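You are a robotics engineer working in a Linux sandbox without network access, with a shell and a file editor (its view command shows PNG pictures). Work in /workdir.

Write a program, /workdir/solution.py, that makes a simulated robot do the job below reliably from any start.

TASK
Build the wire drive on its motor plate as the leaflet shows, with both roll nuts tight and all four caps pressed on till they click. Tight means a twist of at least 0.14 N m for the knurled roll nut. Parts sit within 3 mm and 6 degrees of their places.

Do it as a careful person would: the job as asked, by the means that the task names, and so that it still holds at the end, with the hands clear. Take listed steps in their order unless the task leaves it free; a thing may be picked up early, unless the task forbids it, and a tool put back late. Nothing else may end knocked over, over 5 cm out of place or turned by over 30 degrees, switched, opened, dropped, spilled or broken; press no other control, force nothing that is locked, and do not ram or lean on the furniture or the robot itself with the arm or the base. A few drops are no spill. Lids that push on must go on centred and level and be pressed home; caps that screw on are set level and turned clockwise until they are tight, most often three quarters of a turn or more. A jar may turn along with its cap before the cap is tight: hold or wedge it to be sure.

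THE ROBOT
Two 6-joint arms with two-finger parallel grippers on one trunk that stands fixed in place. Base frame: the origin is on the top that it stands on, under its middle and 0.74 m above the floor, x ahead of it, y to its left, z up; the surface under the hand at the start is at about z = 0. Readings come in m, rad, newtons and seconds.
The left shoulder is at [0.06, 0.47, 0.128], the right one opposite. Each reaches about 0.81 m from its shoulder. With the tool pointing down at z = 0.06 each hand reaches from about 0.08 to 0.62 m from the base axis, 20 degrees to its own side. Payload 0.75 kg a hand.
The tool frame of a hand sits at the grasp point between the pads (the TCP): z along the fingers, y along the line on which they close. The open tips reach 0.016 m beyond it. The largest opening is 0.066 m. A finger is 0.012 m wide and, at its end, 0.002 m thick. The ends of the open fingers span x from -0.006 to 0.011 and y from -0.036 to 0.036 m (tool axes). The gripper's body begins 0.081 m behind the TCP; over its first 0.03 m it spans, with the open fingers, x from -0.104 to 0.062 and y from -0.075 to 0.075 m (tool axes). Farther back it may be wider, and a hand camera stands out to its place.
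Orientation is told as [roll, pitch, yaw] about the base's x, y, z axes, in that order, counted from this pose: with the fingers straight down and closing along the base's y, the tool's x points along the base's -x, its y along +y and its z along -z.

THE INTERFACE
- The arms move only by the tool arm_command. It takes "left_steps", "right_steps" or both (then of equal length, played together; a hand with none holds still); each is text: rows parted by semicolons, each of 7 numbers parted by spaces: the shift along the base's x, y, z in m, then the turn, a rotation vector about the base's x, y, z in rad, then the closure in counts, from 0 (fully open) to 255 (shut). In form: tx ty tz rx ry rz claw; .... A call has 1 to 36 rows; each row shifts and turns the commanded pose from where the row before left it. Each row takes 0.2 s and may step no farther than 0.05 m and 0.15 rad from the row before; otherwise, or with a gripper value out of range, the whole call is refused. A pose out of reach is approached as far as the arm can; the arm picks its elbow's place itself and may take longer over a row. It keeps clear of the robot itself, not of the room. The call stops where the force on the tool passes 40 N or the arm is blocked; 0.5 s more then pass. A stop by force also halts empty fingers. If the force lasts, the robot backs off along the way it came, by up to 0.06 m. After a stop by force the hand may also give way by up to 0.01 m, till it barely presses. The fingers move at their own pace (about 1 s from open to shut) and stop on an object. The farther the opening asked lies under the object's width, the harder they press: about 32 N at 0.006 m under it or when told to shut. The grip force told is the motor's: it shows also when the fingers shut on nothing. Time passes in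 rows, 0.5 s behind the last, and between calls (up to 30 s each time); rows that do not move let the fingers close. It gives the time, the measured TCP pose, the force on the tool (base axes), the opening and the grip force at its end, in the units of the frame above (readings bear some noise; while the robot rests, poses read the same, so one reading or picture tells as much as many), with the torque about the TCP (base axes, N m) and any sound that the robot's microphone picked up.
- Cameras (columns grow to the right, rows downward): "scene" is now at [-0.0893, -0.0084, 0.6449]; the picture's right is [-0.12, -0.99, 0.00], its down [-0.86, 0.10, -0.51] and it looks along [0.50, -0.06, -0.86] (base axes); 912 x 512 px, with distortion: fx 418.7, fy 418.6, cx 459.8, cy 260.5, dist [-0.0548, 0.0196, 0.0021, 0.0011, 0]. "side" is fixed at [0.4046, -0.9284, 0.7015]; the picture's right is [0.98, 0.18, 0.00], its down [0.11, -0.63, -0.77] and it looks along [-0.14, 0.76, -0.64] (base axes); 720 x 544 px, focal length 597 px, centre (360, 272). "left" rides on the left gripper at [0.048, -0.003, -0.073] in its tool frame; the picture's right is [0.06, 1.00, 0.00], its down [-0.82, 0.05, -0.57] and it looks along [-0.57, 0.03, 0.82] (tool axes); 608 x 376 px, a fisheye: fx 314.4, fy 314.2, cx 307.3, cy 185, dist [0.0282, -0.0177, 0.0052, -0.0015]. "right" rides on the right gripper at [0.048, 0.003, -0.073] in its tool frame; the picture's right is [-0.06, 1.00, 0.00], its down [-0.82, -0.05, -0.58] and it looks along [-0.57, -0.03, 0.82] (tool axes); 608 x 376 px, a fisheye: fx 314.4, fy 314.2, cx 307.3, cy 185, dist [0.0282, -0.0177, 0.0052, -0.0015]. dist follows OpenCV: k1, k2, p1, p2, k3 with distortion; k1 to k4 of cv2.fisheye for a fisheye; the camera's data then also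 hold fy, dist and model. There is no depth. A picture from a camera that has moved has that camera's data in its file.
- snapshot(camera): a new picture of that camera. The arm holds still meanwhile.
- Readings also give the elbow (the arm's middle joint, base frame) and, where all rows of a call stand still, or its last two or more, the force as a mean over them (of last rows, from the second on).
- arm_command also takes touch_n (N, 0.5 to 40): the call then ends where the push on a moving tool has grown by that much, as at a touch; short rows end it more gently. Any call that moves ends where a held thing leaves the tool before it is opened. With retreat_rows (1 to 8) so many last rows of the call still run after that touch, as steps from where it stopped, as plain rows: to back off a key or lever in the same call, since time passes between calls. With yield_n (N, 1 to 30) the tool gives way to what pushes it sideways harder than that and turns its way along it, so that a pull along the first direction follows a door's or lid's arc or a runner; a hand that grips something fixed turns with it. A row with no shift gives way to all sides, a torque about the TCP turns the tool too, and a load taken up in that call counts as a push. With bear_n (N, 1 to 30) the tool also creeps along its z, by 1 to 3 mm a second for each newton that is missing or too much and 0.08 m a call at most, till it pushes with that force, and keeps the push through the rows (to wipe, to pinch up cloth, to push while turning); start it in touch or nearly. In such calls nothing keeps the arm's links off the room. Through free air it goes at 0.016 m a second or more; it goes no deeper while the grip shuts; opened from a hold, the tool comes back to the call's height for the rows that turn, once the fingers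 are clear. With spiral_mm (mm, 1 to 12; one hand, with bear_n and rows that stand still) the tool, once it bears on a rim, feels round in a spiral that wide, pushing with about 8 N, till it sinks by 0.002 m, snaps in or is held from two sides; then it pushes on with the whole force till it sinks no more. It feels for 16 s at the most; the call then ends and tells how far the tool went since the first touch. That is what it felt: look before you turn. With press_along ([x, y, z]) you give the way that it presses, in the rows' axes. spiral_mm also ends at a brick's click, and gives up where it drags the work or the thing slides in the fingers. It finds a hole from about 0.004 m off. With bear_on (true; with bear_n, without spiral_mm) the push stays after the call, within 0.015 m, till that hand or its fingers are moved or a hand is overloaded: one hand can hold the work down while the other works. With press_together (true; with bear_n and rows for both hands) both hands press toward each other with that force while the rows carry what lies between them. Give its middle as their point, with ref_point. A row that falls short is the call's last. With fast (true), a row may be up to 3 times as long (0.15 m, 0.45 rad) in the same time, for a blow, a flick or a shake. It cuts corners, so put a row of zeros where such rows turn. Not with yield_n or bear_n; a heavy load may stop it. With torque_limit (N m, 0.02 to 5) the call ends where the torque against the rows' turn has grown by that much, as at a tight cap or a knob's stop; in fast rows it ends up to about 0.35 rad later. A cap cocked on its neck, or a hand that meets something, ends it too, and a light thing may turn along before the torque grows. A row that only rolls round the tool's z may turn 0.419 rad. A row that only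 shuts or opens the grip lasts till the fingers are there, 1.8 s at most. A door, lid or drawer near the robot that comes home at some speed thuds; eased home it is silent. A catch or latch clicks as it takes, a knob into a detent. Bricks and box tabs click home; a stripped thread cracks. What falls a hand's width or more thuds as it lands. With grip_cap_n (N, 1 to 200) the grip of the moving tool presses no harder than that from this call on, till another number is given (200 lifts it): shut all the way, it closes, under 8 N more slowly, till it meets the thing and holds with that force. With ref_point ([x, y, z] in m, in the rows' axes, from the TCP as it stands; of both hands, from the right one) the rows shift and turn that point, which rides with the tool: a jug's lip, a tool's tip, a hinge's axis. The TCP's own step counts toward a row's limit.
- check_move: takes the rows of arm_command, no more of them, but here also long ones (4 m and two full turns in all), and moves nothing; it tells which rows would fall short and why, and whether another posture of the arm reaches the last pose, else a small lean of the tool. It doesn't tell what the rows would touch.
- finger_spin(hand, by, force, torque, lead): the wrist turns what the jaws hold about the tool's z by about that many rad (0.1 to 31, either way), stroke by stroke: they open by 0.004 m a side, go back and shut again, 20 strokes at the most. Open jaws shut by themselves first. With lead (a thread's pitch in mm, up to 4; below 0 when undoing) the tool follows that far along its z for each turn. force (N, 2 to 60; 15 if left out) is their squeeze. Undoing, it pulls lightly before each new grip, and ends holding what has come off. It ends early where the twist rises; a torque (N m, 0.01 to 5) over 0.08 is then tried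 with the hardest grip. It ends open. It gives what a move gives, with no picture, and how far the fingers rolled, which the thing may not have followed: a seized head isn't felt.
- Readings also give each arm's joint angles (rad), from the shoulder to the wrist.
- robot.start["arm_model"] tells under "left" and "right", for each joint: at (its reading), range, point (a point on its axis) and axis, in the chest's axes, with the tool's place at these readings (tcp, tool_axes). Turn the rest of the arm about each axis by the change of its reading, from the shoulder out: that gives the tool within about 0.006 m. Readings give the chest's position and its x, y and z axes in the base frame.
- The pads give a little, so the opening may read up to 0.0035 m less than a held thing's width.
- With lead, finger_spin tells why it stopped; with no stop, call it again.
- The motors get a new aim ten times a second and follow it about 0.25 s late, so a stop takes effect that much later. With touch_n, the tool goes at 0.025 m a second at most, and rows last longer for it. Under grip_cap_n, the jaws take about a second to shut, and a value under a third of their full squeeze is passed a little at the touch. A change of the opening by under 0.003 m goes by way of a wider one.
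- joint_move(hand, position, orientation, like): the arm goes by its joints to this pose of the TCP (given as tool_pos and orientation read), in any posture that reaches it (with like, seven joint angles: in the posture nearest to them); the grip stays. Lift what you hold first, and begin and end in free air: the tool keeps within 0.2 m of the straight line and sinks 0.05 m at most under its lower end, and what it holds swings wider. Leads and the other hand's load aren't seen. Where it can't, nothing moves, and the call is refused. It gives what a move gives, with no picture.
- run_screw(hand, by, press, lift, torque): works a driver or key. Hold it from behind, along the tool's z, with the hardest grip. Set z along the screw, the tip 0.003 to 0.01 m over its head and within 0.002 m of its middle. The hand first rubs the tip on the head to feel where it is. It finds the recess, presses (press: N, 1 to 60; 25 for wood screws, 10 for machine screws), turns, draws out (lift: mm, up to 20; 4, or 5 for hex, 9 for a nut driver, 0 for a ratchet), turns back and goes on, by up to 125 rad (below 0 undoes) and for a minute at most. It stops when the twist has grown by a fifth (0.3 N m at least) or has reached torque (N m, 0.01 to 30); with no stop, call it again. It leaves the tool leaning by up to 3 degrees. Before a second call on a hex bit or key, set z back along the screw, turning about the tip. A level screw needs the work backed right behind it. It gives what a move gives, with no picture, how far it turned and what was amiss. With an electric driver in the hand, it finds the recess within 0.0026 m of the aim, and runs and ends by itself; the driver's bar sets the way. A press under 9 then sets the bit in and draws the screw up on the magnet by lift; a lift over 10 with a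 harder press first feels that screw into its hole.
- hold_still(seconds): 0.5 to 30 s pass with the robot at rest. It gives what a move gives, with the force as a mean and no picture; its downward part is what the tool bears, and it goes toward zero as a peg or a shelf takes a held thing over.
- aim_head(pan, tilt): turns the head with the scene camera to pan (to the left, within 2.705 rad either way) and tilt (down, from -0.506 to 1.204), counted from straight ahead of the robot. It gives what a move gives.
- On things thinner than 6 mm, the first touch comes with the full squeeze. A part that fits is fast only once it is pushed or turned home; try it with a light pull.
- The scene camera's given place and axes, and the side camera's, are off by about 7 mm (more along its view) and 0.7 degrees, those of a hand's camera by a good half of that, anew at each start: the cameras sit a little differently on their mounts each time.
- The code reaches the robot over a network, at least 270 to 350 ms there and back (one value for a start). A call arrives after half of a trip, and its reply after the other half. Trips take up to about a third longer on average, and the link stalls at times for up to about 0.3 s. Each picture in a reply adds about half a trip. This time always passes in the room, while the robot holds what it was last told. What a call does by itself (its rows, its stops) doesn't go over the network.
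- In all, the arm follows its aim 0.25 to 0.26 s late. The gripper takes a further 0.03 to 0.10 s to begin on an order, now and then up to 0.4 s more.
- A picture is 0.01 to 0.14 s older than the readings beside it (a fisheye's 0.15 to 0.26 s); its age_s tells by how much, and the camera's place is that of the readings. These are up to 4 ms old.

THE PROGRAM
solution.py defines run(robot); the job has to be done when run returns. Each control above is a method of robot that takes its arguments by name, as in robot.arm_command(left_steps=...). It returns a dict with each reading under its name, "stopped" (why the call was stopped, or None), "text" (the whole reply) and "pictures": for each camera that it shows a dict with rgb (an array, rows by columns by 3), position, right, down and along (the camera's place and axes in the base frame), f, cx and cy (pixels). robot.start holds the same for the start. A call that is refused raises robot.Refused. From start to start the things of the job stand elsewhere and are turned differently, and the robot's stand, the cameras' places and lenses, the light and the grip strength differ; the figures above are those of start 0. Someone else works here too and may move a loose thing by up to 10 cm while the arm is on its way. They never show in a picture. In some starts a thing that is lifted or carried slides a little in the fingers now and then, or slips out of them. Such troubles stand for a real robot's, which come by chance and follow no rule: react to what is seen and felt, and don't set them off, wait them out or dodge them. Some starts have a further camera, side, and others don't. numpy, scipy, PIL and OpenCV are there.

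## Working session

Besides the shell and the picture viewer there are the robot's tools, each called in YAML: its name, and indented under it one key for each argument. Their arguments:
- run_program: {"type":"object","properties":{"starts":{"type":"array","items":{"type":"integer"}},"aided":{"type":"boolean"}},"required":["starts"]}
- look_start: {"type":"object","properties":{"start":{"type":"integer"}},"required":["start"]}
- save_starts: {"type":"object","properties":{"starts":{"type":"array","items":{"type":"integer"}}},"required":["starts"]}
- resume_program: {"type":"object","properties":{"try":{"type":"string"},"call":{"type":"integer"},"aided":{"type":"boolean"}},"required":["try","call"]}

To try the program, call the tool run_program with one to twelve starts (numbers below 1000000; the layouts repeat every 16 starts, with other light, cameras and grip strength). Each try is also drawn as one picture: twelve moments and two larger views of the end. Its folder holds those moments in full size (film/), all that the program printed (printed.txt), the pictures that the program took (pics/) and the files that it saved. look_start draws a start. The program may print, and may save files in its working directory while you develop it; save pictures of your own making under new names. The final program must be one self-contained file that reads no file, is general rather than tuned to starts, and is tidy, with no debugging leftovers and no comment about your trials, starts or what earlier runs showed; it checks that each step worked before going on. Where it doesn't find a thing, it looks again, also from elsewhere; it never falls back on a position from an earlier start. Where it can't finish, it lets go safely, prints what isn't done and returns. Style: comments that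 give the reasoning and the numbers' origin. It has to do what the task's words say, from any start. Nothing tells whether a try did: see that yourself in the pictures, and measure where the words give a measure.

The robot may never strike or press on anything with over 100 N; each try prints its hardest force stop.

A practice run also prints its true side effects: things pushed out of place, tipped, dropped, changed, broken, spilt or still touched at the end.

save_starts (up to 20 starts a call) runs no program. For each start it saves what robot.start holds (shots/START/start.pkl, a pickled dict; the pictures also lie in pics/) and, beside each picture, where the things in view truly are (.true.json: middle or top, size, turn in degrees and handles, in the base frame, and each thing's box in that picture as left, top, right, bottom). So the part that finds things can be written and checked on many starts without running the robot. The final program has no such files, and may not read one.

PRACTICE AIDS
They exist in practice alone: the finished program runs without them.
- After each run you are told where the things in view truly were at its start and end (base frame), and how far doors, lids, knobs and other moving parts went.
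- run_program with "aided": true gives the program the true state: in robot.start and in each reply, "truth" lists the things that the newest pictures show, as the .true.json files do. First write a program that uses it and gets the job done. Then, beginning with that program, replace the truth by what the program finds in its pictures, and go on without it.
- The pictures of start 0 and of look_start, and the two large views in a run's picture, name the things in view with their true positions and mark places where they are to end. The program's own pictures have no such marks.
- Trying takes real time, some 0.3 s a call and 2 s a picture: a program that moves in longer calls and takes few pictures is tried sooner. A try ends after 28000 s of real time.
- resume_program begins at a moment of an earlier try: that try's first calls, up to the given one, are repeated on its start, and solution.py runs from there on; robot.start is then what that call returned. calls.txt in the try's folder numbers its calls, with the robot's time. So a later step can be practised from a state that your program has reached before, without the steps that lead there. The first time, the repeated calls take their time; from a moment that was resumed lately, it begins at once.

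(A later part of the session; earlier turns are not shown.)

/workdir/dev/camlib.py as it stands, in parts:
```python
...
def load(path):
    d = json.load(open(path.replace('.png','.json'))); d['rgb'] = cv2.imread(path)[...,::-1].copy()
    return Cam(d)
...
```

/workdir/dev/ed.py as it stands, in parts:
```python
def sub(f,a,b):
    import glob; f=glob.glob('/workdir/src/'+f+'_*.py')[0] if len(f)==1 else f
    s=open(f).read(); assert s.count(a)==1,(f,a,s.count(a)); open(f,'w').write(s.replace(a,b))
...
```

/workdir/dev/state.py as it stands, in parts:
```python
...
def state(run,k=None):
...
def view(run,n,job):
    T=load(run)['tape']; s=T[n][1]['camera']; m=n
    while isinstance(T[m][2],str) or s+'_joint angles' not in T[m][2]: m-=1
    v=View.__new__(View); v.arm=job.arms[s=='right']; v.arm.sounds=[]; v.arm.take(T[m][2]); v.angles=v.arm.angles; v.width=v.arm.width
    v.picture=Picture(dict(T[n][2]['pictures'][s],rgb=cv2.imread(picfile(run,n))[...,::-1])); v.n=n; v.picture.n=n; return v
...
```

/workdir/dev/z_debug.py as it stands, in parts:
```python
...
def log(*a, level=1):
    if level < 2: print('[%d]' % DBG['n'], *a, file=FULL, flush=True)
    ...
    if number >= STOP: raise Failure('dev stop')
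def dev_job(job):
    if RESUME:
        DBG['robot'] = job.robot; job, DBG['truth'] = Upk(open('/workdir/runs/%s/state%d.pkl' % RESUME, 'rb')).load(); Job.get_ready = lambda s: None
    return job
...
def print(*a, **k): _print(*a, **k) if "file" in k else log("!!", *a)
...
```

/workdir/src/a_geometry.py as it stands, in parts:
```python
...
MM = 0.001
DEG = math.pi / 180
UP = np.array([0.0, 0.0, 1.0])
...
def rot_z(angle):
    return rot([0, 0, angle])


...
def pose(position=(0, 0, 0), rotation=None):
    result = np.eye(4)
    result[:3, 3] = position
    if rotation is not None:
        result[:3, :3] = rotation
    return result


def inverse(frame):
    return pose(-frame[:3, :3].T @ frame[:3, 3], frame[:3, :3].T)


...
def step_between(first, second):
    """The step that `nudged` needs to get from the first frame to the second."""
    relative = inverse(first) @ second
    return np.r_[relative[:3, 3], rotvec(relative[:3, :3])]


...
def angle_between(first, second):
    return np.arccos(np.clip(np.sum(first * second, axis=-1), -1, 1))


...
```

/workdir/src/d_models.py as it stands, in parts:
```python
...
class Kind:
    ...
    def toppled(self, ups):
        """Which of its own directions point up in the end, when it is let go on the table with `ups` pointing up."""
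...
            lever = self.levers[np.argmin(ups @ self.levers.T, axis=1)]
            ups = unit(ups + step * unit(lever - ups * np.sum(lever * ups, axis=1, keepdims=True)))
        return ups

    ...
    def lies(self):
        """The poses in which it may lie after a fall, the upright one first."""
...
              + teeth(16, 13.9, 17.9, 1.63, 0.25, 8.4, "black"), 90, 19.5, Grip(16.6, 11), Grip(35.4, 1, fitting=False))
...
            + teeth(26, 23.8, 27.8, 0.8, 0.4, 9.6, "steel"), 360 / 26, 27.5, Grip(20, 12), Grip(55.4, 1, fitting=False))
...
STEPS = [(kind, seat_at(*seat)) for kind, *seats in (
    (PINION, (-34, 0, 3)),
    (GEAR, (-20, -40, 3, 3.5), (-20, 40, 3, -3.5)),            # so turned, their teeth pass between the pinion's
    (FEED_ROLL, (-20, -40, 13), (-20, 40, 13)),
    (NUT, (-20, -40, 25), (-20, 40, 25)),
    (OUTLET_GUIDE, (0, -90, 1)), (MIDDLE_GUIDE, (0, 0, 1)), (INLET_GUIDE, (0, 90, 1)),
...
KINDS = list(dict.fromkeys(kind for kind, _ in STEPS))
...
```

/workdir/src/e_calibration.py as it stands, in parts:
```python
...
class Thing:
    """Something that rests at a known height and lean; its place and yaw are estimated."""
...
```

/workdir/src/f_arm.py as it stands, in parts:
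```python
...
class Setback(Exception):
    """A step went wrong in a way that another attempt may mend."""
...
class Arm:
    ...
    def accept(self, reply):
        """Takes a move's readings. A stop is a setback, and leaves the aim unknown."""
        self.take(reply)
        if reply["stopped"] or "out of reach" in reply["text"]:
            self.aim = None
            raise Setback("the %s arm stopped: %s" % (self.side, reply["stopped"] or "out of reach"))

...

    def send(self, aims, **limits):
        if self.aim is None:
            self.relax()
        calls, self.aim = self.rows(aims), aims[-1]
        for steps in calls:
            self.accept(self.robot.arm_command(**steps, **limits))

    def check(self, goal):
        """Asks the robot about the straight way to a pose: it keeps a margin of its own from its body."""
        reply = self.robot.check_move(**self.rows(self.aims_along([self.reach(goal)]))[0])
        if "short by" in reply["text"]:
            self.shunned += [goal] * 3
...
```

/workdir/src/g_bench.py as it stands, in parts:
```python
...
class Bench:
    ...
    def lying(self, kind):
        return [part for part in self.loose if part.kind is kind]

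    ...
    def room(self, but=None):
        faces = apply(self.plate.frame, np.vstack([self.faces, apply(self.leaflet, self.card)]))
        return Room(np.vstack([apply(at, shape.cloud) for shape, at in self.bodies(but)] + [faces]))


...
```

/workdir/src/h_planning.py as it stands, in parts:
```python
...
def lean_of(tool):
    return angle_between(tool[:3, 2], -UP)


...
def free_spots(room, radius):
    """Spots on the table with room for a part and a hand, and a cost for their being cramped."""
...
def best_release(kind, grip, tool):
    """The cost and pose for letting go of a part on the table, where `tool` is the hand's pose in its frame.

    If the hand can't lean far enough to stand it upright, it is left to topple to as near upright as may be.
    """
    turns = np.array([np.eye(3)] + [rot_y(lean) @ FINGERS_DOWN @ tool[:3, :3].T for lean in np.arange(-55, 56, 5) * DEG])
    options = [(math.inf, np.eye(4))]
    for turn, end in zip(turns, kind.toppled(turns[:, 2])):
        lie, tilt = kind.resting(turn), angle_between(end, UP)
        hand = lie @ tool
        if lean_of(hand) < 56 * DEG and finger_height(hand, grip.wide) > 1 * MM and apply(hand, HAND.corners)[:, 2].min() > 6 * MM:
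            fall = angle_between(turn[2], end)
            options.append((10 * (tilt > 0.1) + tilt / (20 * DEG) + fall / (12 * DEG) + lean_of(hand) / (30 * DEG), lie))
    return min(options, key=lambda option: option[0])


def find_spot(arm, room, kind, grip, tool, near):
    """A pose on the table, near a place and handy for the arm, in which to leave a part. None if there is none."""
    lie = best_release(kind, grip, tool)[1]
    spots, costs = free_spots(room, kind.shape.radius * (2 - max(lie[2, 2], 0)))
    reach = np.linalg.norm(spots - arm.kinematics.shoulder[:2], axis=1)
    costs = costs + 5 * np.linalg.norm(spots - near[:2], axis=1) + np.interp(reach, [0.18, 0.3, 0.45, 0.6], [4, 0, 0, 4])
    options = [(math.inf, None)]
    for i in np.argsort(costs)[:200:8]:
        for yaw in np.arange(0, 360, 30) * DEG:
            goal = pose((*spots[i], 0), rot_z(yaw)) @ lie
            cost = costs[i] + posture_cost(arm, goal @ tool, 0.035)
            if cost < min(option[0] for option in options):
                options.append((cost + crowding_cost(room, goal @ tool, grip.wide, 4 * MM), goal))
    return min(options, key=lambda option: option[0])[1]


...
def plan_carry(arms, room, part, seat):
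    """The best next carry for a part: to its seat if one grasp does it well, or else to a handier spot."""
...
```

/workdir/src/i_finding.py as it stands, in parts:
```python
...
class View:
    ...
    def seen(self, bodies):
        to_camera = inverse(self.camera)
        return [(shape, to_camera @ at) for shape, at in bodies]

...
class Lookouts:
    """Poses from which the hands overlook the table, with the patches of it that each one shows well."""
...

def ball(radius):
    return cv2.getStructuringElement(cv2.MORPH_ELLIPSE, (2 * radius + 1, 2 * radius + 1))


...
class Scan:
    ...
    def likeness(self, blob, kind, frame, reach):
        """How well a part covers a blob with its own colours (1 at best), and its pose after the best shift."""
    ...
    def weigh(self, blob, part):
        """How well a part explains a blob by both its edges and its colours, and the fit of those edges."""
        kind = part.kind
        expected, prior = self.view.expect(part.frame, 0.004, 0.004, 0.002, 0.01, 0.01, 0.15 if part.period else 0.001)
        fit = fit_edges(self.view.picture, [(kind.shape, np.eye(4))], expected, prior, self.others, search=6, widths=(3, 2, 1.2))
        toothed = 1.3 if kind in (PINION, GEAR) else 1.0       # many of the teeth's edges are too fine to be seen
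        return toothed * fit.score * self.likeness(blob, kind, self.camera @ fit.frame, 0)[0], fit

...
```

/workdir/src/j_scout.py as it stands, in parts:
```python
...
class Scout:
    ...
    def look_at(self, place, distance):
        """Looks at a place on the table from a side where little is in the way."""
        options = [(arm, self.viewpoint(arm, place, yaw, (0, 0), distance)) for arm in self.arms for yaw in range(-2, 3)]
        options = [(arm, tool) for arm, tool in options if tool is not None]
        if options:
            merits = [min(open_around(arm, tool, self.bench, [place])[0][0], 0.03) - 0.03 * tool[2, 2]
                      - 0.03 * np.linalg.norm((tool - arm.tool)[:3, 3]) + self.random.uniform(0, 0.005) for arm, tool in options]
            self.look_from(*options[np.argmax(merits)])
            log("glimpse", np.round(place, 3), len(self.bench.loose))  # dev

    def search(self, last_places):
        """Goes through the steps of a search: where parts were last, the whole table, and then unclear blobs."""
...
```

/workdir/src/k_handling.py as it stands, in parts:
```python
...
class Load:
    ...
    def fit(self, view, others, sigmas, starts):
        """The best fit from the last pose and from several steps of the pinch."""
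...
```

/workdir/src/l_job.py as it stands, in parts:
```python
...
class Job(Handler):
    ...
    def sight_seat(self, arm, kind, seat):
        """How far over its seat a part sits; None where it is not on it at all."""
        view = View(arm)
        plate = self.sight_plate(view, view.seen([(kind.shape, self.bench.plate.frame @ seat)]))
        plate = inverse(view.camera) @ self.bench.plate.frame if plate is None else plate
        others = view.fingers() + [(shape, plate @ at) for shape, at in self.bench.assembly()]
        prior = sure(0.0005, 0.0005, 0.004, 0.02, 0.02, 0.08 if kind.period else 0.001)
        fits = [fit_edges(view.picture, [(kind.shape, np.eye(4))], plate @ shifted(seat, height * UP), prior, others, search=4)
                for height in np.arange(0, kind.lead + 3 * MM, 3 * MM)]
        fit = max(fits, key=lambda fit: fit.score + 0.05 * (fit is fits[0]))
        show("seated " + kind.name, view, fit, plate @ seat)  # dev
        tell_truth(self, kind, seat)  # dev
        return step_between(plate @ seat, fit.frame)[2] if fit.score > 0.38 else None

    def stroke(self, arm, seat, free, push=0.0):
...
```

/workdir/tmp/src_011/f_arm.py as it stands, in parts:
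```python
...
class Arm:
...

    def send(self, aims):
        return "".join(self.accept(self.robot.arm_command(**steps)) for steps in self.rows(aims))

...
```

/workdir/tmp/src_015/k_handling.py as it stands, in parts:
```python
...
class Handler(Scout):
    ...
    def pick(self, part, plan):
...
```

```bash
cd /workdir; cat src/d_models.py; ls dev; cat dev/state.py
```

```text
from c_edges import *


# ----------------------------------------------------------------------------------------------
# The kit, the hand and the surroundings. All sizes are in mm, measured by fitting these very
# shapes to hand-camera pictures. The plate's frame has its origin in the middle guide's socket
# on the top face, with x towards the leaflet.
# ----------------------------------------------------------------------------------------------

PLATE_HEIGHT = 69 * MM


def plate_shape():
    def outline(z):
        angles = np.array([0, 26, 64, 90]) * DEG
        centres = ((82.1, 102.5), (-52.75, 102.5), (-52.75, -102.5), (82.1, -102.5))
        return [(x + 9.2 * math.cos(a + k * math.pi / 2), y + 9.2 * math.sin(a + k * math.pi / 2), z)
                for k, (x, y) in enumerate(centres) for a in angles]

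    def cheeks(x, y, yaw, half, inner, outer, height):
        """Two walls that face each other, each with its lead-in."""
        wall = Solid([rectangle(-half, half, inner, outer, 0), rectangle(-half, half, inner, outer, height - 2.35),
                      rectangle(-half, half, outer - 0.1, outer, height)], "black")
        return [wall.moved((x, y, 0), rot_z((yaw + turn) * DEG)) for turn in (0, 180)]

    solids = [Solid([outline(-6), outline(0)], "plate", 3.0), block(-66.1, 95.2, -122.2, 122.2, -70.5, -64.6, "base", 4.0),
              disc(9.25, 0, 3.1, "plate", -34), turned([(5.66, 0), (5.66, 19.7)], "plate", -34, corners=4),
              turned([(5.66, 19.7), (3.54, 22.2)], "steel", -34, corners=4)]
    for y in (-90, 0, 90):
        solids += cheeks(0, y, 0, 9.35, 9.5, 12.34, 8.4) + cheeks(0, y, 90, 9.5, 6.3, 9.35, 8.4)
    for side in (1, -1):
        solids += cheeks(25.9, 69 * side, 90, 3.6, 6.0, 9.7, 10.7)
        solids.append(block(19.9, 31.9, 69 * side - 3.6, 69 * side + 3.6, 0, 1.0, "black"))
        for x in (46.4, 77.4):
            solids += cheeks(x, 84 * side, 0, 3.5, 8.65, 12.2, 19.8)
            solids.append(block(x - 3.5, x + 3.5, 84 * side - 8.65, 84 * side + 8.65, 0, 8.9, "black"))
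        solids += [disc(3.15, 0, 1.2, "steel", -50.8, 100.7 * side), disc(8.4, 0, 3.1, "plate", 19, 40 * side),
                   disc(11.2, 0, 3.1, "plate", -20, 40 * side), disc(4.9, 0, 26, "plate", -20, 40 * side),
                   turned([(3.9, 26), (1.9, 30.3)], "steel", -20, 40 * side),
                   disc(9.5, 0, 3.1, "plate", 60, 20 * side), disc(3.9, 0, 28.9, "plate", 60, 20 * side),
                   turned([(3.9, 28.9), (2.05, 31.4)], "steel", 60, 20 * side)]
    return Shape(solids)


def teeth(count, root, tip, root_half, tip_half, height, material):
    tooth = Solid([[(root - 0.5, -root_half, z), (tip, -tip_half, z), (tip, tip_half, z), (root - 0.5, root_half, z)]
                   for z in (0, height)], material, 2.0)
    return [tooth.moved(rotation=rot_z(2 * math.pi * k / count)) for k in range(count)]


def bore(radius, top=None, corners=ROUND):
    """A bore's dark mouths, as plugs that stand a hair proud of the underside and, if it goes through, of the top."""
    plugs = [(-0.03, 1.2)] + ([(top - 1.2, top + 0.03)] if top else [])
    return [turned([(radius, low), (radius, high)], "hole", corners=corners) for low, high in plugs]


def guide_solids(material, noses):
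    return [block(-5.75, 5.75, -8.75, 8.75, 0, 30, material)] + [
        turned([(3.9, 8.75), (1.7, 8.75 + abs(length))], material).moved((0, 0, 18), rot_x(-math.copysign(90, length) * DEG))
        for length in noses]


def pressure_arm_solids(material, side):
    """The origin is the pivot. `side` is 1 for the arm on the left and -1 for its mirror image."""
    return [disc(8.8, 0, 21, material), *bore(4.3, 21),
            block(0, 45.6, -6.3, 6.3, 0, 8.6, material).moved(rotation=rot_z(math.atan2(20 * side, -41))),
            disc(9.3, 0, 9.3, material, -41, 20 * side),
            turned([(4.95, 9.3), (4.95, 25.8), (3.55, 28.5)], "steel", -41, 20 * side),
            block(-38.8, -29, 20 * side, 64 * side, 0, 8.6, material),
            block(-38.7, -29.1, 58 * side, 69.8 * side, 0, 20, material)]


def tensioner_solids():
    return [solid.moved((0, 0, 11), rot_y(90 * DEG)) for solid in (
        turned([(11.9, 16.85), (11.9, 33)], "red", corners=8), disc(8.1, -23.7, 16.85, "steel"),
        turned([(11.9, -27.8), (11.9, -23.7)], "steel", corners=8), disc(3.9, -33, -27.8, "steel"))]


class Grip:
    """Where a part can be pinched: over (x, 0), with the fingertips down to the height `floor`.

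    `yaw` is that of the hand, in degrees (0 closes along the part's y; None for any), `width` what lies between.
    """

    def __init__(self, width, floor, yaw=None, x=0.0, fitting=True):
        self.width, self.point = width * MM, np.array([x, 0, floor]) * MM
        self.yaws = np.arange(0, 360, 15) * DEG if yaw is None else np.array([yaw, yaw + 180]) * DEG
        self.wide = np.clip(width + 14, 36, 66) * MM           # the fingers come down so wide, with the part in view
        self.loose = self.width + 7 * MM       # and open no wider than this where room is short
        self.fitting = fitting                 # firm enough to fit the part, not just to move it


class Kind:
    """A kind of part. Its frame is under its bore or middle, turned as the plate's when it is fitted.

    `period` is the turn in degrees after which it looks the same (0: round), and `lead` how far above its seat
    it first meets its pin or socket. A `reversible` one fits as well when it has rolled over.
    """

    def __init__(self, name, solids, period, lead, *grips, reversible=False):
        self.name, self.shape, self.grips, self.reversible = name, Shape(solids), grips, reversible
        self.period, self.lead = period * DEG, lead * MM
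        self.size = 0.7 * self.shape.radius    # how far its edges typically lie from its middle

    def resting(self, turn):
        """Its pose when it is turned so, touches the table and has its middle over the origin."""
        return pose((*-(turn @ self.shape.centre)[:2], -np.min(self.shape.corners @ turn[2])), turn)

    @cached_property
    def levers(self):
        """Its corners, counted from its centre of mass."""
        points = grid(*np.linspace(self.shape.corners.min(axis=0), self.shape.corners.max(axis=0), 25).T)
        return self.shape.corners - points[self.shape.distance(points) < 0].mean(axis=0)

    def toppled(self, ups):
        """Which of its own directions point up in the end, when it is let go on the table with `ups` pointing up."""
        for step in np.linspace(0.05, 0.001, 600):
            lever = self.levers[np.argmin(ups @ self.levers.T, axis=1)]
            ups = unit(ups + step * unit(lever - ups * np.sum(lever * ups, axis=1, keepdims=True)))
        return ups

    @cached_property
    def lies(self):
        """The poses in which it may lie after a fall, the upright one first."""
        ups = self.toppled(unit(np.random.default_rng(0).normal(size=(400, 3))))
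        bearings = np.arctan2(ups[:, 1], ups[:, 0]) * (self.period > 3)
        turns = np.array([rot_y(-tilt) @ rot_z(-bearing) for tilt, bearing in zip(angle_between(ups, UP), bearings)])
        lies = [self.resting(np.eye(3))]
        for turn in turns:
            likely = np.mean(angle_between(turn[2], turns[:, 2]) < 3 * DEG) > 0.02
            rolled_over = self.reversible and np.min(self.levers @ turn[2]) > np.min(self.levers @ UP) - 2 * MM
            if likely and not rolled_over and min(angle_between(turn[2], lie[2, :3]) for lie in lies) > 8 * DEG:
                lies.append(self.resting(turn))
        return lies


PLATE = plate_shape()
PINION = Kind("motor pinion", [disc(13.9, 0, 8.4, "black"), disc(8.3, 8.4, 23.5, "black")] + bore(5.8, 23.5, corners=4)
              + teeth(16, 13.9, 17.9, 1.63, 0.25, 8.4, "black"), 90, 19.5, Grip(16.6, 11), Grip(35.4, 1, fitting=False))
GEAR = Kind("drive gear", [disc(23.8, 0, 9.6, "steel"), disc(10, 9.6, 21.2, "steel")] + bore(5.35, 21.2)
            + teeth(26, 23.8, 27.8, 0.8, 0.4, 9.6, "steel"), 360 / 26, 27.5, Grip(20, 12), Grip(55.4, 1, fitting=False))
FEED_ROLL = Kind("feed roll", [disc(19.7, 0, 12, "steel"), disc(18.4, 10, 12.02, "red"), disc(11.9, 10, 12.04, "steel"),
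                               disc(10.3, 10, 12.06, "hole")], 0, 12, Grip(40, 2), reversible=True)
NUT = Kind("roll nut", [turned([(13.3, 6.4), (13.3, 14.1), (12.6, 15.1)], "black"), disc(9, 0, 6.4, "black")]
           + bore(5.0), 0, 7, Grip(26, 4.5))
GUIDE_GRIPS = Grip(12, 16, 90), Grip(18, 23, 0, fitting=False)
OUTLET_GUIDE = Kind("outlet guide", guide_solids("brass", [16]), 360, 8.5, *GUIDE_GRIPS)
MIDDLE_GUIDE = Kind("middle guide", guide_solids("blue", [7, -7]), 180, 8.5, *GUIDE_GRIPS)
INLET_GUIDE = Kind("inlet guide", guide_solids("white", [-16]), 360, 8.5, *GUIDE_GRIPS)
YELLOW_ARM = Kind("yellow pressure arm", pressure_arm_solids("yellow", -1), 360, 28.5, Grip(17.6, 10.5))
ORANGE_ARM = Kind("orange pressure arm", pressure_arm_solids("orange", 1), 360, 28.5, Grip(17.6, 10.5))
PIVOT_CAP = Kind("pivot cap", [turned([(8.5, 0), (8.5, 10.7), (6.5, 13)], "white")] + bore(4.3), 0, 8, Grip(17, 2))
PRESSURE_ROLL = Kind("pressure roll", [disc(17.85, 0, 12, "steel"), disc(14.8, 9, 12.02, "base"),
                                       disc(9, 9, 12.04, "steel"), disc(5.6, 9, 12.06, "hole")], 0, 20, Grip(36, 2),
                     reversible=True)
ROLL_CAP = Kind("roll cap", [turned([(9.9, 0), (9.9, 11), (7.9, 13.2)], "green")] + bore(5.3), 0, 8, Grip(20, 2))
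TENSIONER = Kind("spring tensioner", tensioner_solids(), 360, 11, Grip(16.2, 4, 0, x=-2), reversible=True)
CAPS = PIVOT_CAP, ROLL_CAP


def seat_at(x, y, z, yaw=0.0):
    return pose(np.array([x, y, z]) * MM, rot_z(yaw * DEG))


# The leaflet's steps 2 to 11, each part with its seat on the plate.
STEPS = [(kind, seat_at(*seat)) for kind, *seats in (
    (PINION, (-34, 0, 3)),
    (GEAR, (-20, -40, 3, 3.5), (-20, 40, 3, -3.5)),            # so turned, their teeth pass between the pinion's
    (FEED_ROLL, (-20, -40, 13), (-20, 40, 13)),
    (NUT, (-20, -40, 25), (-20, 40, 25)),
    (OUTLET_GUIDE, (0, -90, 1)), (MIDDLE_GUIDE, (0, 0, 1)), (INLET_GUIDE, (0, 90, 1)),
    (YELLOW_ARM, (60, -20, 3)), (ORANGE_ARM, (60, 20, 3)),
    (PIVOT_CAP, (60, -20, 25), (60, 20, 25)),
    (PRESSURE_ROLL, (19, -40, 13), (19, 40, 13)),
    (ROLL_CAP, (19, -40, 25), (19, 40, 25)),
    (TENSIONER, (65, -84, 6), (65, 84, 6)),
) for seat in seats]
KINDS = list(dict.fromkeys(kind for kind, _ in STEPS))

# One finger in the tool's axes, with its pad at y = 0: the wedge whose edges are fitted, and its rounder root.
FINGER = Shape([Solid([rectangle(-19.3, 18.3, 5.0, 24.6, -35), rectangle(-1.26, 8.69, 0, 1.7, 14.8)], "finger", 1.2)])
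FINGER_ROOT = Shape([Solid([rectangle(-28, 31, 3, 25, -62), rectangle(-28, 31, 3, 25, -42),
                            rectangle(-22, 23, 3, 23, -32)], "unknown", 50)])
# What needs room, after the robot's description: a finger, and the rail, wrist, bracket and camera.
FINGER_HULL = Shape([Solid([rectangle(-28, 31, 0, 28, -81), rectangle(-28, 31, 0, 28, -42),
                            rectangle(-3, 10, 0, 2, 16)], "unknown", 50)])
HAND = Shape([block(-22, 28, -75, 75, -112, -81, "unknown", 50), block(-40, 35, -40, 40, -235, -105, "unknown", 50),
              block(-104, -30, -28, 28, -160, -90, "unknown", 50), block(25, 66, -14, 14, -100, -68, "unknown", 50)])
FINGERTIP = np.array([3.0, 0, 16.0]) * MM      # the middle of the fingers' ends
FINGERTIP_HALF = 5 * MM

# The leaflet is a card that leans away from the plate; its frame is in the middle of its foot.
LEAFLET_LEAN = rot_y(30 * DEG)
LEAFLET = Shape([block(0, 4, -210, 210, 0, 300, "white", 6.0).moved(rotation=LEAFLET_LEAN)])


def finger_poses(width):
    return [pose((0, width / 2, 0)), pose((0, -width / 2, 0), np.diag([1.0, -1.0, 1.0]))]
P.pkl
P2.pkl
abserr.py
ba.py
base0.py
build.py
camlib.py
carries.py
collect_arm.py
crop1.py
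data.py
ed.py
fingerfit.py
kf_0_left.pkl
kf_0_right.pkl
kf_15_left.pkl
kf_15_right.pkl
kf_2_left.pkl
kf_2_right.pkl
kf_3_left.pkl
kf_3_right.pkl
kin0.py
kinfit.py
lg.sh
lint.py
partfit.py
partfit2.py
platefit.py
platefit2.py
plateviews.pkl
plot.py
see.py
servo.py
servo2.py
servo3.py
servo4.py
servo5.py
servo6.py
servo7.py
shapefit.py
state.py
stops.py
summ.py
t_bias.py
t_cap.py
t_fing.py
t_foot.py
t_foot2.py
t_force.py
t_held.py
t_held2.py
t_held3.py
t_id.py
t_leaf.py
t_leaf2.py
t_leaf3.py
t_lies.py
t_model.py
t_model2.py
t_note.py
t_nut.py
t_nut2.py
t_pin.py
t_plate.py
t_probe.py
t_roll.py
t_scan.py
t_seg.py
t_shape.py
t_sink.py
t_table.py
t_x.py
trace.py
x_servo.py
x_servo2.py
z_debug.py
from see import *
import l_job as J
from l_job import *
class Upk(pickle.Unpickler):
    def persistent_load(s,k): return None if k=='robot' else KINDS[int(k[1:])] if k[0]=='K' else getattr(J,k[1:])
def state(run,k=None):
    if k is None: k=max(int(f.split('state')[-1][:-4]) for f in glob.glob(f'/workdir/runs/{run}/state*.pkl'))
    j=Upk(open(f'/workdir/runs/{run}/state{k}.pkl','rb')).load()[0]
    if len(j.arms[0].errors)==12:
        for a in j.arms: a.errors=np.r_[a.errors,np.zeros(5)]; a.shunned=[]
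        j.calibration.solve()
    if abs(j.bench.leaflet[2,3])<0.03:
        T=load(run)['tape']; n=[i for i,t in enumerate(T) if t[0]=='snapshot' and t[1]['camera']=='scene'][-1]
        P=Picture(dict(T[n][2]['pictures']['scene'],rgb=cv2.imread(picfile(run,n))[...,::-1])); j.bench.leaflet=find_leaflet(P,find_plate(P).frame); j.bench.robot_bodies=Bench(j.arms).robot_bodies
    j.bench.__dict__.setdefault("strays",{}); return j
def view(run,n,job):
    T=load(run)['tape']; s=T[n][1]['camera']; m=n
    while isinstance(T[m][2],str) or s+'_joint angles' not in T[m][2]: m-=1
    v=View.__new__(View); v.arm=job.arms[s=='right']; v.arm.sounds=[]; v.arm.take(T[m][2]); v.angles=v.arm.angles; v.width=v.arm.width
    v.picture=Picture(dict(T[n][2]['pictures'][s],rgb=cv2.imread(picfile(run,n))[...,::-1])); v.n=n; v.picture.n=n; return v
def truth(run,n):
    t=load(run)['tape'][n][2].get('truth') or []; return [u for u in (t['things'] if isinstance(t,dict) else t) if 'centre' in u]
def crop(v,p,r,size=250,fit=None):
    X=apply(inverse(v.camera),p); c=v.picture.project(X); k=size/(2*r*v.picture.focal[0]/np.linalg.norm(X))
    M=np.array([[-k,0,size/2+k*c[0]],[0,-k,size/2+k*c[1]]]); im=cv2.warpAffine(gam(v.picture.rgb[...,::-1]),M,(size,size),flags=cv2.INTER_CUBIC)
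    if fit is not None and hasattr(fit,'outline'):
        for q,ok in zip(v.picture.project(apply(fit.frame,fit.outline.points)),fit.found>0.4): cv2.circle(im,tuple(int(a) for a in np.rint((M[:,:2]@q+M[:,2])*16)),10,(0,255,0) if ok else (255,0,255),-1,cv2.LINE_AA,4)
    return im
def label(im,t,y=12): cv2.putText(im,t,(3,y),0,0.4,(0,0,0),2); cv2.putText(im,t,(3,y),0,0.4,(0,255,255)); return im
import builtins
builtins.log=lambda *a,**k:None; builtins.show=lambda *a,**k:None; builtins.tell_held=lambda *a:None
```

```bash
cd /workdir/dev; cat t_note.py | head -40; cat t_lies.py | head -30; cat ed.py; cat lg.sh; cat build.py; cat summ.py | head -40
```

```text
from t_seg import *
import builtins
for run in sys.argv[1:]:
  j=state(run,0); e=state(run); j.bench.loose=[]; j.glimpses=[]; L=[]
  builtins.log=lambda *a: L.append((n,)+a)
  def err():
    return ' '.join('%s %s'%(a.side[0],np.round(1000*np.abs([(inverse(j.bench.plate.frame)@a.tool_at(q)-inverse(e.bench.plate.frame)@b.tool_at(q))[:3,3] for arm,q,t,_,_ in e.calibration.sightings if arm is b and t is not None]).max(0),1)) for a,b in zip(j.arms,e.arms))
  e0=err(); t=time.time()
  for n in survey_ns(run): j.note(view(run,n,j))
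  print(run,len(j.bench.loose),'glimpses',len(j.glimpses),'sightings',len(j.calibration.sightings),'cpu %.0f'%(time.time()-t),e0,'->',err())
  for l in L:
      if l[1]=="gone" or l[-1]: print('  ',*l)
  T=Upk(open(f'/workdir/runs/{run}/state0.pkl','rb')).load()[1]
  D=[(p.middle-min((t['centre'] for t in T),key=lambda c:np.linalg.norm(p.middle-c)))[:2]*1000 for p in j.bench.loose if not p.kind.period or p.kind in (GEAR,PINION)]; D=np.array([d for d in D if np.abs(d).max()<15])
  print('  vs truth mean',D.mean(0).round(1),'sd',D.std(0).round(1),'plate',j.bench.plate.frame[:2,3].round(4),round(yaw_of(j.bench.plate.frame),4))
  for a,b in zip(j.arms,e.arms):
    print('  ',a.side,(a.errors*1000).round(0),'\n        ',(b.errors*1000).round(0))
    for name,sel in (('fing',lambda t:t is None),('plate',lambda t:t is j.bench.plate),('part',lambda t:t is not None and t.kind)):
      c=[]
      for arm,q,t,seen,I in j.calibration.sightings:
        if arm is a and sel(t): g=step_between(Calibration.slopes(arm,q,None if t is None else t.frame)[1],seen); c.append(g@I@g)
      print('     ',name,np.round(c if len(c)<10 else np.percentile(c,[25,50,75,90,100])))
from state import *
import time
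for k in KINDS:
    t=time.time(); L=k.lies; ups=k.toppled(unit(np.random.default_rng(1).normal(size=(1000,3)))); tl=angle_between(ups,UP)
    print(k.name,'%.1fs'%(time.time()-t),[(round(angle_between(l[2,:3],UP)/DEG),round(math.atan2(l[2,1],l[2,0])/DEG),int(np.sum(angle_between(ups,l[2,:3])<0.07 if k.period>3 else abs(tl-angle_between(l[2,:3],UP))<.07)/10)) for l in L])
def sub(f,a,b):
    import glob; f=glob.glob('/workdir/src/'+f+'_*.py')[0] if len(f)==1 else f
    s=open(f).read(); assert s.count(a)==1,(f,a,s.count(a)); open(f,'w').write(s.replace(a,b))
def cut(f,a,b,new):
    "replace from a up to (not including) b"
    import glob; f=glob.glob('/workdir/src/'+f+'_*.py')[0] if len(f)==1 else f
    s=open(f).read(); assert s.count(a)==1,(f,a,s.count(a)); i=s.index(a); k=s.index(b,i+1) if b else len(s); open(f,'w').write(s[:i]+new+s[k:])
#!/bin/bash
# lg.sh RUN from to [exclude-regex]
awk -F'[][]' -v a=$2 -v b=$3 '$2>=a && $2<=b' /workdir/runs/$1/full.txt | grep -v -E "${4:-see plate}|every row" | sed 's/; the commanded pose is now the measured one//; s/  */ /g' | cut -c1-${5:-190}
"""build.py [final] [python statements appended to a dev build]"""
import sys, glob, re
final = sys.argv[1:2] == ['final']
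out = ''
for f in sorted(glob.glob('/workdir/src/[a-z]_*.py')):
    s = re.sub(r'^from [a-z]_\w+ import \*\n', '', open(f).read())
    if final: s = ''.join(l for l in s.splitlines(True) if not l.rstrip().endswith('# dev'))
    out += s
if not final: out += open('/workdir/dev/z_debug.py').read() + '\n'.join(sys.argv[1:]) + '\n'
open('/workdir/solution.py', 'w').write(out); compile(out, 'solution.py', 'exec'); print(len(out.splitlines()), 'lines')
import sys,re,glob
for pat in sys.argv[1:]:
  for d in sorted(glob.glob(f'/workdir/runs/{pat}*')):
    txt=open(d+'/full.txt').read(); o=[]
    for blk in re.split(r'\n(?=\[\d+\] ##)',txt)[1:]:
        h=blk.split('\n')[0]; n,name=re.match(r'\[(\d+)\] ## ([a-z ]+)',h).groups()
        held=[float(x) for x in re.findall(r'see held [a-z ]+ (\d\.\d+)',blk)]
        lows=[l.split()[-1] for l in re.findall(r'lower \[([^\]]*)\]',blk)]
        o.append('%s:%s%s g%d o%d h%.2f L%s%s'%(n,''.join(w[:3] for w in name.split()),'' if 'final' in h else '>',blk.count('at grip'),blk.count('  over'),min(held or [0]),','.join(lows),'!'*blk.count('!!')))
    print(d.split('/')[-1],' | '.join(o))
```

```bash
cd /workdir/dev; cat > t_plan.py <<'E'
from state import *
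import time,sys
run=sys.argv[1]; j=state(run,0); b=j.bench
t=time.time(); L=Lookouts(j.arms,b); print('lookouts',len(L.poses),'old',len(j.lookouts.poses),'patches',len(L.patches),'unshown',(~L.shown.any(0)).sum(),'old unshown',(~j.lookouts.shown.any(0)).sum(),'%.1fs'%(time.time()-t))
if run.endswith('13') and len(b.lying(PIVOT_CAP))+len(b.lying(ROLL_CAP))<4: b.loose.append(Thing(PIVOT_CAP if len(b.lying(PIVOT_CAP))<2 else ROLL_CAP,pose((0.112,-0.371,0))))
for kind,seat in STEPS:
    if not b.lying(kind): print('none',kind.name); continue
    part=max(b.lying(kind),key=lambda p:p.frame[1,3]*seat[1,3]); o=''
    for _ in range(4):
        t=time.time(); p=plan_carry(j.arms,b.room(but=part),part,b.plate.frame@seat)
        o+=' | %s c%.1f pick%.1f l%.0f least%.1f %.1fs'%(p.pick.arm.side[0],p.cost,p.pick.cost,p.pick.grasp.lean/DEG,p.pick.least*1e3,time.time()-t)
        if p.final: break
        part.frame=p.goal
    print(kind.name,o); b.loose.remove(part); b.fitted.append((kind,inverse(b.plate.frame)@p.goal))
E
python3 t_plan.py 015_start13
```

```text
lookouts 449 old 452 patches 4372 unshown 1304 old unshown 1267 4.7s
motor pinion  | l c0.7 pick0.2 l0 least2.0 3.0s
drive gear  | r c0.5 pick0.1 l0 least2.0 2.3s
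drive gear  | l c0.5 pick0.1 l0 least2.0 1.9s
feed roll  | r c2.4 pick0.2 l0 least2.0 1.1s
feed roll  | l c2.4 pick0.2 l0 least2.0 0.9s
roll nut  | r c6.5 pick1.6 l20 least2.0 0.9s | r c1.3 pick0.1 l0 least2.0 0.7s
roll nut  | l c2.1 pick0.9 l0 least2.0 0.8s
outlet guide  | r c0.7 pick0.2 l0 least2.0 0.1s
middle guide  | r c2.8 pick1.1 l-10 least2.0 0.3s
inlet guide  | l c1.0 pick0.6 l0 least2.0 0.3s
yellow pressure arm  | r c0.9 pick0.3 l0 least2.0 1.1s
orange pressure arm  | l c1.0 pick0.2 l0 least2.0 0.7s
pivot cap  | r c19.9 pick13.9 l40 least0.5 2.0s | r c1.9 pick0.1 l0 least2.0 1.0s
pivot cap  | l c1.9 pick0.1 l0 least2.0 0.8s
pressure roll  | r c2.4 pick0.3 l0 least2.0 0.9s
pressure roll  | l c2.5 pick0.4 l0 least2.0 1.1s
roll cap  | r c2.7 pick0.1 l0 least2.0 0.9s
roll cap  | l c4.0 pick1.4 l0 least2.0 1.4s
spring tensioner  | r c4.3 pick0.2 l0 least2.0 0.1s
spring tensioner  | l c4.5 pick0.4 l0 least2.0 0.1s
```

```bash
cd /workdir/dev; cat > t_right.py <<'E'
from state import *
import time,sys
j=state('015_start7',0); b=j.bench; rng=np.random.default_rng(1)
spots,c=free_spots(b.room(),0.05)
for kind in KINDS:
  seat=[s for k,s in STEPS if k is kind][0]
  for lie in kind.lies[1:]:
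    part=Thing(kind,pose((*spots[rng.integers(len(spots))],0),rot_z(rng.uniform(0,6.3)))@lie); o='%s tilt %.0f'%(kind.name,part.tilt/DEG)
    for _ in range(4):
        t=time.time()
        try: p=plan_carry(j.arms,b.room(but=part),part,b.plate.frame@seat)
        except Setback as e: o+=' FAIL '+str(e); break
        if p.final: o+=' final'; break
        end=kind.toppled(p.goal[None,2,:3])[0]
        o+=' | %s w%.0f c%.1f picklean %.0f -> lean %.0f let go at %.0f ends %.0f %.1fs'%(p.pick.arm.side[0],p.pick.grasp.grip.width*1e3,p.cost,lean_of(part.frame@p.pick.grasp.frame)/DEG,lean_of(p.goal@p.pick.grasp.frame)/DEG,Thing(kind,p.goal).tilt/DEG,angle_between(end,UP)/DEG,time.time()-t)
        if angle_between(end,UP)<0.1: break
        l=min(kind.lies,key=lambda l:abs(angle_between(l[2,:3],UP)-angle_between(end,UP))+(kind.period>3)*angle_between(l[2,:3],end))
        part=Thing(kind,pose((*p.goal[:2,3],0),rot_z(rng.uniform(0,6.3)))@l)
    print(o)
E
python3 t_right.py
```

```text
motor pinion tilt 122 | l w35 c9.1 picklean 35 -> lean 45 let go at 45 ends 0 3.0s
motor pinion tilt 180 | l w35 c19.8 picklean 0 -> lean 55 let go at 125 ends 123 9.1s | l w17 c7.5 picklean 52 -> lean 50 let go at 20 ends 0 4.4s
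drive gear tilt 180 | l w55 c20.1 picklean 40 -> lean 50 let go at 90 ends 90 10.1s | l w20 c4.0 picklean 40 -> lean 50 let go at 0 ends 0 3.9s
drive gear tilt 90 | r w20 c5.9 picklean 25 -> lean 50 let go at 20 ends 0 2.7s
feed roll tilt 90 | l w40 c4.2 picklean 40 -> lean 50 let go at 0 ends 0 3.2s
roll nut tilt 56 | l w26 c2.4 picklean 16 -> lean 40 let go at 0 ends 0 2.0s
roll nut tilt 180 | l w26 c18.7 picklean 30 -> lean 55 let go at 95 ends 90 5.1s | l w26 c4.2 picklean 40 -> lean 50 let go at 0 ends 0 2.0s
roll nut tilt 90 | r w26 c4.3 picklean 40 -> lean 45 let go at 5 ends 0 2.4s
outlet guide tilt 46 | r w12 c1.8 picklean 6 -> lean 40 let go at 0 ends 0 1.3s
outlet guide tilt 90 | r w18 c17.5 picklean 0 -> lean 0 let go at 90 ends 90 0.5s | r w18 c6.7 picklean 20 -> lean 50 let go at 20 ends 0 1.0s
outlet guide tilt 90 | l w18 c6.0 picklean 20 -> lean 50 let go at 20 ends 0 1.7s
outlet guide tilt 90 | l w12 c4.4 picklean 40 -> lean 50 let go at 0 ends 0 1.6s
outlet guide tilt 180 | l w12 c18.9 picklean 0 -> lean 30 let go at 150 ends 147 1.8s | l w12 c17.0 picklean 37 -> lean 55 let go at 55 ends 46 0.8s | l w12 c1.8 picklean 6 -> lean 40 let go at 0 ends 0 1.1s
outlet guide tilt 147 | r w12 c18.0 picklean 3 -> lean 0 let go at 150 ends 147 0.7s | l w12 c17.9 picklean 3 -> lean 0 let go at 150 ends 147 0.6s | l w12 c18.0 picklean 3 -> lean 0 let go at 150 ends 147 1.0s | l w12 c17.1 picklean 37 -> lean 55 let go at 55 ends 46 1.2s
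middle guide tilt 67 | l w12 c2.9 picklean 17 -> lean 50 let go at 0 ends 0 0.8s
middle guide tilt 90 | r w18 c5.5 picklean 30 -> lean 55 let go at 5 ends 0 0.5s
middle guide tilt 90 | r w18 c7.7 picklean 20 -> lean 55 let go at 15 ends 0 0.5s
middle guide tilt 67 | l w12 c3.1 picklean 7 -> lean 50 let go at 10 ends 0 1.3s
middle guide tilt 180 | l w12 c18.2 picklean 0 -> lean 55 let go at 125 ends 124 0.8s | l w12 c18.4 picklean 0 -> lean 55 let go at 125 ends 124 1.1s | l w12 c7.8 picklean 44 -> lean 55 let go at 25 ends 0 0.8s
middle guide tilt 124 | l w12 c7.5 picklean 44 -> lean 55 let go at 25 ends 0 0.9s
inlet guide tilt 90 | r w12 c4.7 picklean 20 -> lean 50 let go at 20 ends 0 0.8s
inlet guide tilt 90 | l w18 c6.1 picklean 20 -> lean 50 let go at 20 ends 0 0.7s
inlet guide tilt 90 | l w18 c5.5 picklean 30 -> lean 55 let go at 5 ends 0 0.4s
inlet guide tilt 46 | l w12 c1.8 picklean 6 -> lean 40 let go at 0 ends 0 0.7s
inlet guide tilt 180 | l w12 c18.8 picklean 0 -> lean 30 let go at 150 ends 147 0.9s | l w12 c17.5 picklean 27 -> lean 55 let go at 65 ends 46 0.8s | l w12 c1.7 picklean 6 -> lean 40 let go at 0 ends 0 0.8s
inlet guide tilt 147 | l w12 c18.0 picklean 3 -> lean 0 let go at 150 ends 147 1.1s | l w12 c17.9 picklean 17 -> lean 50 let go at 80 ends 46 0.9s | l w12 c1.9 picklean 6 -> lean 40 let go at 0 ends 0 0.7s
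yellow pressure arm tilt 105 | l w18 c4.8 picklean 45 -> lean 55 let go at 5 ends 0 4.0s
yellow pressure arm tilt 90 | l w18 c4.1 picklean 30 -> lean 55 let go at 5 ends 0 0.8s
yellow pressure arm tilt 90 | l w18 c4.0 picklean 30 -> lean 55 let go at 5 ends 0 4.8s
yellow pressure arm tilt 90 | l w18 c4.0 picklean 30 -> lean 55 let go at 5 ends 0 1.0s
yellow pressure arm tilt 166 FAIL no way found to stand the yellow pressure arm up
orange pressure arm tilt 90 | r w18 c3.9 picklean 30 -> lean 55 let go at 5 ends 0 0.7s
orange pressure arm tilt 90 | l w18 c3.9 picklean 30 -> lean 55 let go at 5 ends 0 0.8s
orange pressure arm tilt 90 | r w18 c4.6 picklean 33 -> lean 50 let go at 10 ends 0 4.0s
orange pressure arm tilt 166 FAIL no way found to stand the orange pressure arm up
orange pressure arm tilt 105 | l w18 c4.8 picklean 45 -> lean 55 let go at 5 ends 0 5.5s
pivot cap tilt 90 | l w17 c4.9 picklean 20 -> lean 50 let go at 20 ends 0 3.0s
pivot cap tilt 131 | l w17 c8.0 picklean 43 -> lean 45 let go at 45 ends 0 4.3s
pivot cap tilt 180 | l w17 c18.4 picklean 0 -> lean 50 let go at 130 ends 131 9.9s | l w17 c7.6 picklean 31 -> lean 55 let go at 45 ends 0 2.5s
pressure roll tilt 90 | l w36 c5.9 picklean 31 -> lean 55 let go at 25 ends 0 2.2s
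roll cap tilt 90 | r w20 c4.9 picklean 33 -> lean 50 let go at 10 ends 0 1.6s
roll cap tilt 180 | r w20 c18.8 picklean 30 -> lean 50 let go at 100 ends 90 4.4s | r w20 c5.3 picklean 20 -> lean 45 let go at 25 ends 0 1.7s
spring tensioner tilt 90 FAIL no hand can get at the spring tensioner
```

```bash
cd /workdir; tail -qn1 runs/015_*/full.txt; cd dev; python3 - <<'E'
from ed import *
sub('h','10 * (tilt > 0.1) + tilt / (20 * DEG) + fall','10 * (tilt > 0.1) + tilt / (10 * DEG) + fall')
sub('h','kind.shape.radius * (2 - max(lie[2, 2], 0)))','kind.shape.radius + 0.015 * (lie[2, 2] < 0.99))')
E
cat > t_seat.py <<'E'
from state import *
import re
# sight_seat's score on empty seats: pictures taken at the previous step's seat check, with the next step's kind
out={}
for run in sys.argv[1:]:
  txt=open(f'/workdir/runs/{run}/full.txt').read()
  for k in range(1,20):
    m=re.search(r'\[(\d+)\] checkpoint %d\n'%k,txt)
    if not m: break
    n=int(re.findall(r'\[(\d+)\]\s+see seated',txt[:m.start()])[-1]); j=state(run,k); v=view(run,n,j)
    J.View=lambda arm:v; sc=[]
    builtins.show=lambda tag,view,fit,*a: sc.append(fit.score); builtins.tell_truth=lambda *a:None
    last=j.bench.fitted.pop()
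    for kind,seat in [STEPS[k]]+[s for s in STEPS[k+1:] if np.linalg.norm((s[1]-last[1])[:2,3])<0.001][:1]:
      j.bench.fitted.append(last); h=j.sight_seat(v.arm,kind,seat); j.bench.fitted.pop()
      out.setdefault(kind.name,[[],[]])[0].append('%.2f'%sc[-1]+('' if h is None else '(%.0f)'%(h*1e3)))
    j.sight_seat(v.arm,*last); out.setdefault(last[0].name,[[],[]])[1].append('%.2f'%sc[-1])
for k,(e,f) in out.items(): print(k,'empty',*e,'| full',*f)
E
python3 t_seat.py 015_start7 015_start8 015_start11
```

```text
[1577] end t=2220 real=2743 cpu=232
[1337] end t=2165 real=2544 cpu=227
[1226] end t=1894 real=2265 cpu=187
[1312] end t=1965 real=2477 cpu=195
[1691] end t=3058 real=3137 cpu=323
[1599] end t=2256 real=2714 cpu=218
[1250] end t=1968 real=2307 cpu=184
[1241] end t=1908 real=2390 cpu=219
[1276] end t=2022 real=2439 cpu=194
[1584] end t=2302 real=2776 cpu=226
[1276] end t=2043 real=2468 cpu=200
[1396] end t=2186 real=2600 cpu=214
drive gear empty 0.10 0.10 0.08 0.11 0.06 0.14 | full 0.52 0.66 0.60 0.59 0.61 0.70
motor pinion empty | full 0.64 0.64 0.70
feed roll empty 0.16 0.19 0.23 0.21 0.19 0.18 0.17 0.19 0.23 0.21 0.19 0.22 | full 0.78 0.80 0.83 0.79 0.79 0.80
roll nut empty 0.29 0.24 0.30 0.24 0.30 0.29 0.35 0.27 0.34 0.15 0.28 0.22 | full 0.71 0.71 0.76 0.69 0.77 0.72
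outlet guide empty 0.16 0.00 0.00 | full 0.84 0.88 0.89
middle guide empty 0.22 0.17 0.25 | full 0.73 0.79 0.74
inlet guide empty 0.07 0.08 0.10 | full 0.92 0.89 0.94
yellow pressure arm empty 0.18 0.16 0.18 | full 0.81 0.86 0.84
orange pressure arm empty 0.12 0.18 0.20 | full 0.91 0.89 0.93
pivot cap empty 0.66(-4) 0.14 0.17 0.10 0.26 0.19 0.20 0.14 0.28 0.18 0.22 0.12 | full 0.77 0.88 0.82 0.77 0.82 0.89
pressure roll empty 0.41(21) 0.10 0.17 0.16 0.60(15) 0.12 | full 0.83 0.80 0.85 0.80 0.83 0.82
roll cap empty 0.31 0.34 0.31 0.33 0.36 0.31 0.26 0.32 0.34 0.35 0.31 0.35 | full 0.81 0.87 0.85 0.85 0.85 0.88
spring tensioner empty 0.17 0.19 0.45(-1) 0.20 0.08 0.00 | full 0.76 0.82 0.88
```

```bash
cd /workdir; ls -d runs/015* | tr '\n' ' '; ls shots | tr '\n' ' '; cd dev; python3 - <<'E'
from ed import *
sub('i','''        toothed = 1.3 if kind in (PINION, GEAR) else 1.0       # many of the teeth's edges are too fine to be seen
        return toothed * fit.score * self.likeness(''','''        return merit(kind, fit) * self.likeness(''')
sub('i','''def ball(radius):''','''def merit(kind, fit):
    """A part's score, raised for the gears: many edges of their teeth are too fine to be seen."""
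    return fit.score * (1.3 if kind in (PINION, GEAR) else 1.0)


def ball(radius):''')
sub('j','merits = [','values = ['); sub('j','np.argmax(merits)','np.argmax(values)')
sub('l','''        return step_between(plate @ seat, fit.frame)[2] if fit.score > 0.38 else None
''','''        # A part scores 0.65 or more. An empty seat stays under 0.5, unless the fit strays to what is beside or below it.
        x, y, height = step_between(plate @ seat, fit.frame)[:3]
        return height if merit(kind, fit) > 0.5 and height > -2.5 * MM and math.hypot(x, y) < 2.5 * MM + height / 4 else None
''')
sub('f','''        for steps in calls:
            self.accept(self.robot.arm_command(**steps, **limits))
''','''        for steps in calls:
            try:
                self.accept(self.robot.arm_command(**steps))
            except self.robot.Refused as refusal:
                self.aim = None
                raise Setback("the %s arm refused a move: %s" % (self.side, refusal)) from refusal
''')
sub('f','def send(self, aims, **limits):','def send(self, aims):')
sub('/workdir/dev/z_debug.py','''def dev_job(job):
''','''FUMBLES = {}
def dev_job(job):
    for s, f in FUMBLES.items():
        if np.allclose(pickle.load(open('/workdir/shots/%d/start.pkl' % s, 'rb'))['left_tool_pos'], job.robot.start['left_tool_pos'], atol=0.002): FUMBLE.update(f); log('fumbles', f)
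''')
E
grep -n "limits" ../src/*.py | head; cd ..; python3 dev/build.py "FUMBLES={0:{0:((40,0,0),.12),5:((50,0,0),.12),7:((30,0,0),.1),12:((60,0,0),.1),18:((0,40,0),.1)},1:{3:((35,0,0),.12),8:((0,40,0),.1),10:((50,0,0),.12),16:((0,50,0),.1)},2:{1:((45,0,0),.12),6:((0,-50,0),.1),9:((30,20,0),.1),14:((40,0,0),.12),17:((70,0,0),.1)},3:{0:((0,-70,0),.1),7:((0,30,0),.15),11:((0,-60,0),.12),13:((30,0,0),.15)},4:{5:((0,-75,0),.1),8:((25,0,0),.15),12:((0,-70,0),.08),16:((35,0,0),.15),19:((40,0,0),.12)}}"; python3 dev/lint.py | tail -5; python3 -c "
import pickle
for s in range(16): print(s,pickle.load(open('shots/%d/start.pkl'%s,'rb'))['left_tool_pos'],end=' ')"
```

```text
runs/015_start1 runs/015_start10 runs/015_start11 runs/015_start12 runs/015_start13 runs/015_start14 runs/015_start15 runs/015_start3 runs/015_start4 runs/015_start7 runs/015_start8 runs/015_start9 0 1 10 11 12 13 14 15 2 3 4 5 6 7 8 9 ../src/a_geometry.py:147:    """Waist, shoulder, elbow and a spherical wrist, with lengths and limits from robot.start."""
../src/a_geometry.py:165:        self.limits = np.sort([self.from_readings(end) for end in np.transpose(model["range"])], axis=0).T
../src/a_geometry.py:205:    def within_limits(self, angles, margin):
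../src/a_geometry.py:206:        return (angles is not None and np.all(angles > self.limits[:, 0] + margin)
../src/a_geometry.py:207:                and np.all(angles < self.limits[:, 1] - margin))
../src/f_arm.py:90:        return angles if bent and self.kinematics.within_limits(angles, margin) else None
../src/h_planning.py:40:    """Infinite unless the arm reaches a pose and can rise straight from it; it grows towards the limits."""
../src/h_planning.py:59:    """Whether the open hand has ample room at a pose, and the arm is well within its limits."""
2383 lines
unused ['persistent_id', 'persistent_load']
self.? []
long [1211, 1216, 1269, 1321, 1482, 1502, 1541, 1571, 1574, 1621, 1762, 1788, 1824, 1857, 1947, 2079, 2102, 2119]
0 [0.3676, 0.3184, 0.2557] 1 [0.2863, 0.3056, 0.3161] 2 [0.287, 0.396, 0.3417] 3 [0.256, 0.369, 0.3109] 4 [0.4006, 0.3215, 0.2553] 5 [0.2927, 0.1986, 0.309] 6 [0.3455, 0.2342, 0.2551] 7 [0.3369, 0.2471, 0.2553] 8 [0.3061, 0.1764, 0.2759] 9 [0.3461, 0.2341, 0.2554] 10 [0.2835, 0.2115, 0.3254] 11 [0.297, 0.1915, 0.255] 12 [0.3131, 0.1637, 0.2543] 13 [0.3622, 0.4333, 0.3229] 14 [0.3724, 0.2656, 0.2553] 15 [0.3097, 0.3229, 0.2935] 
```

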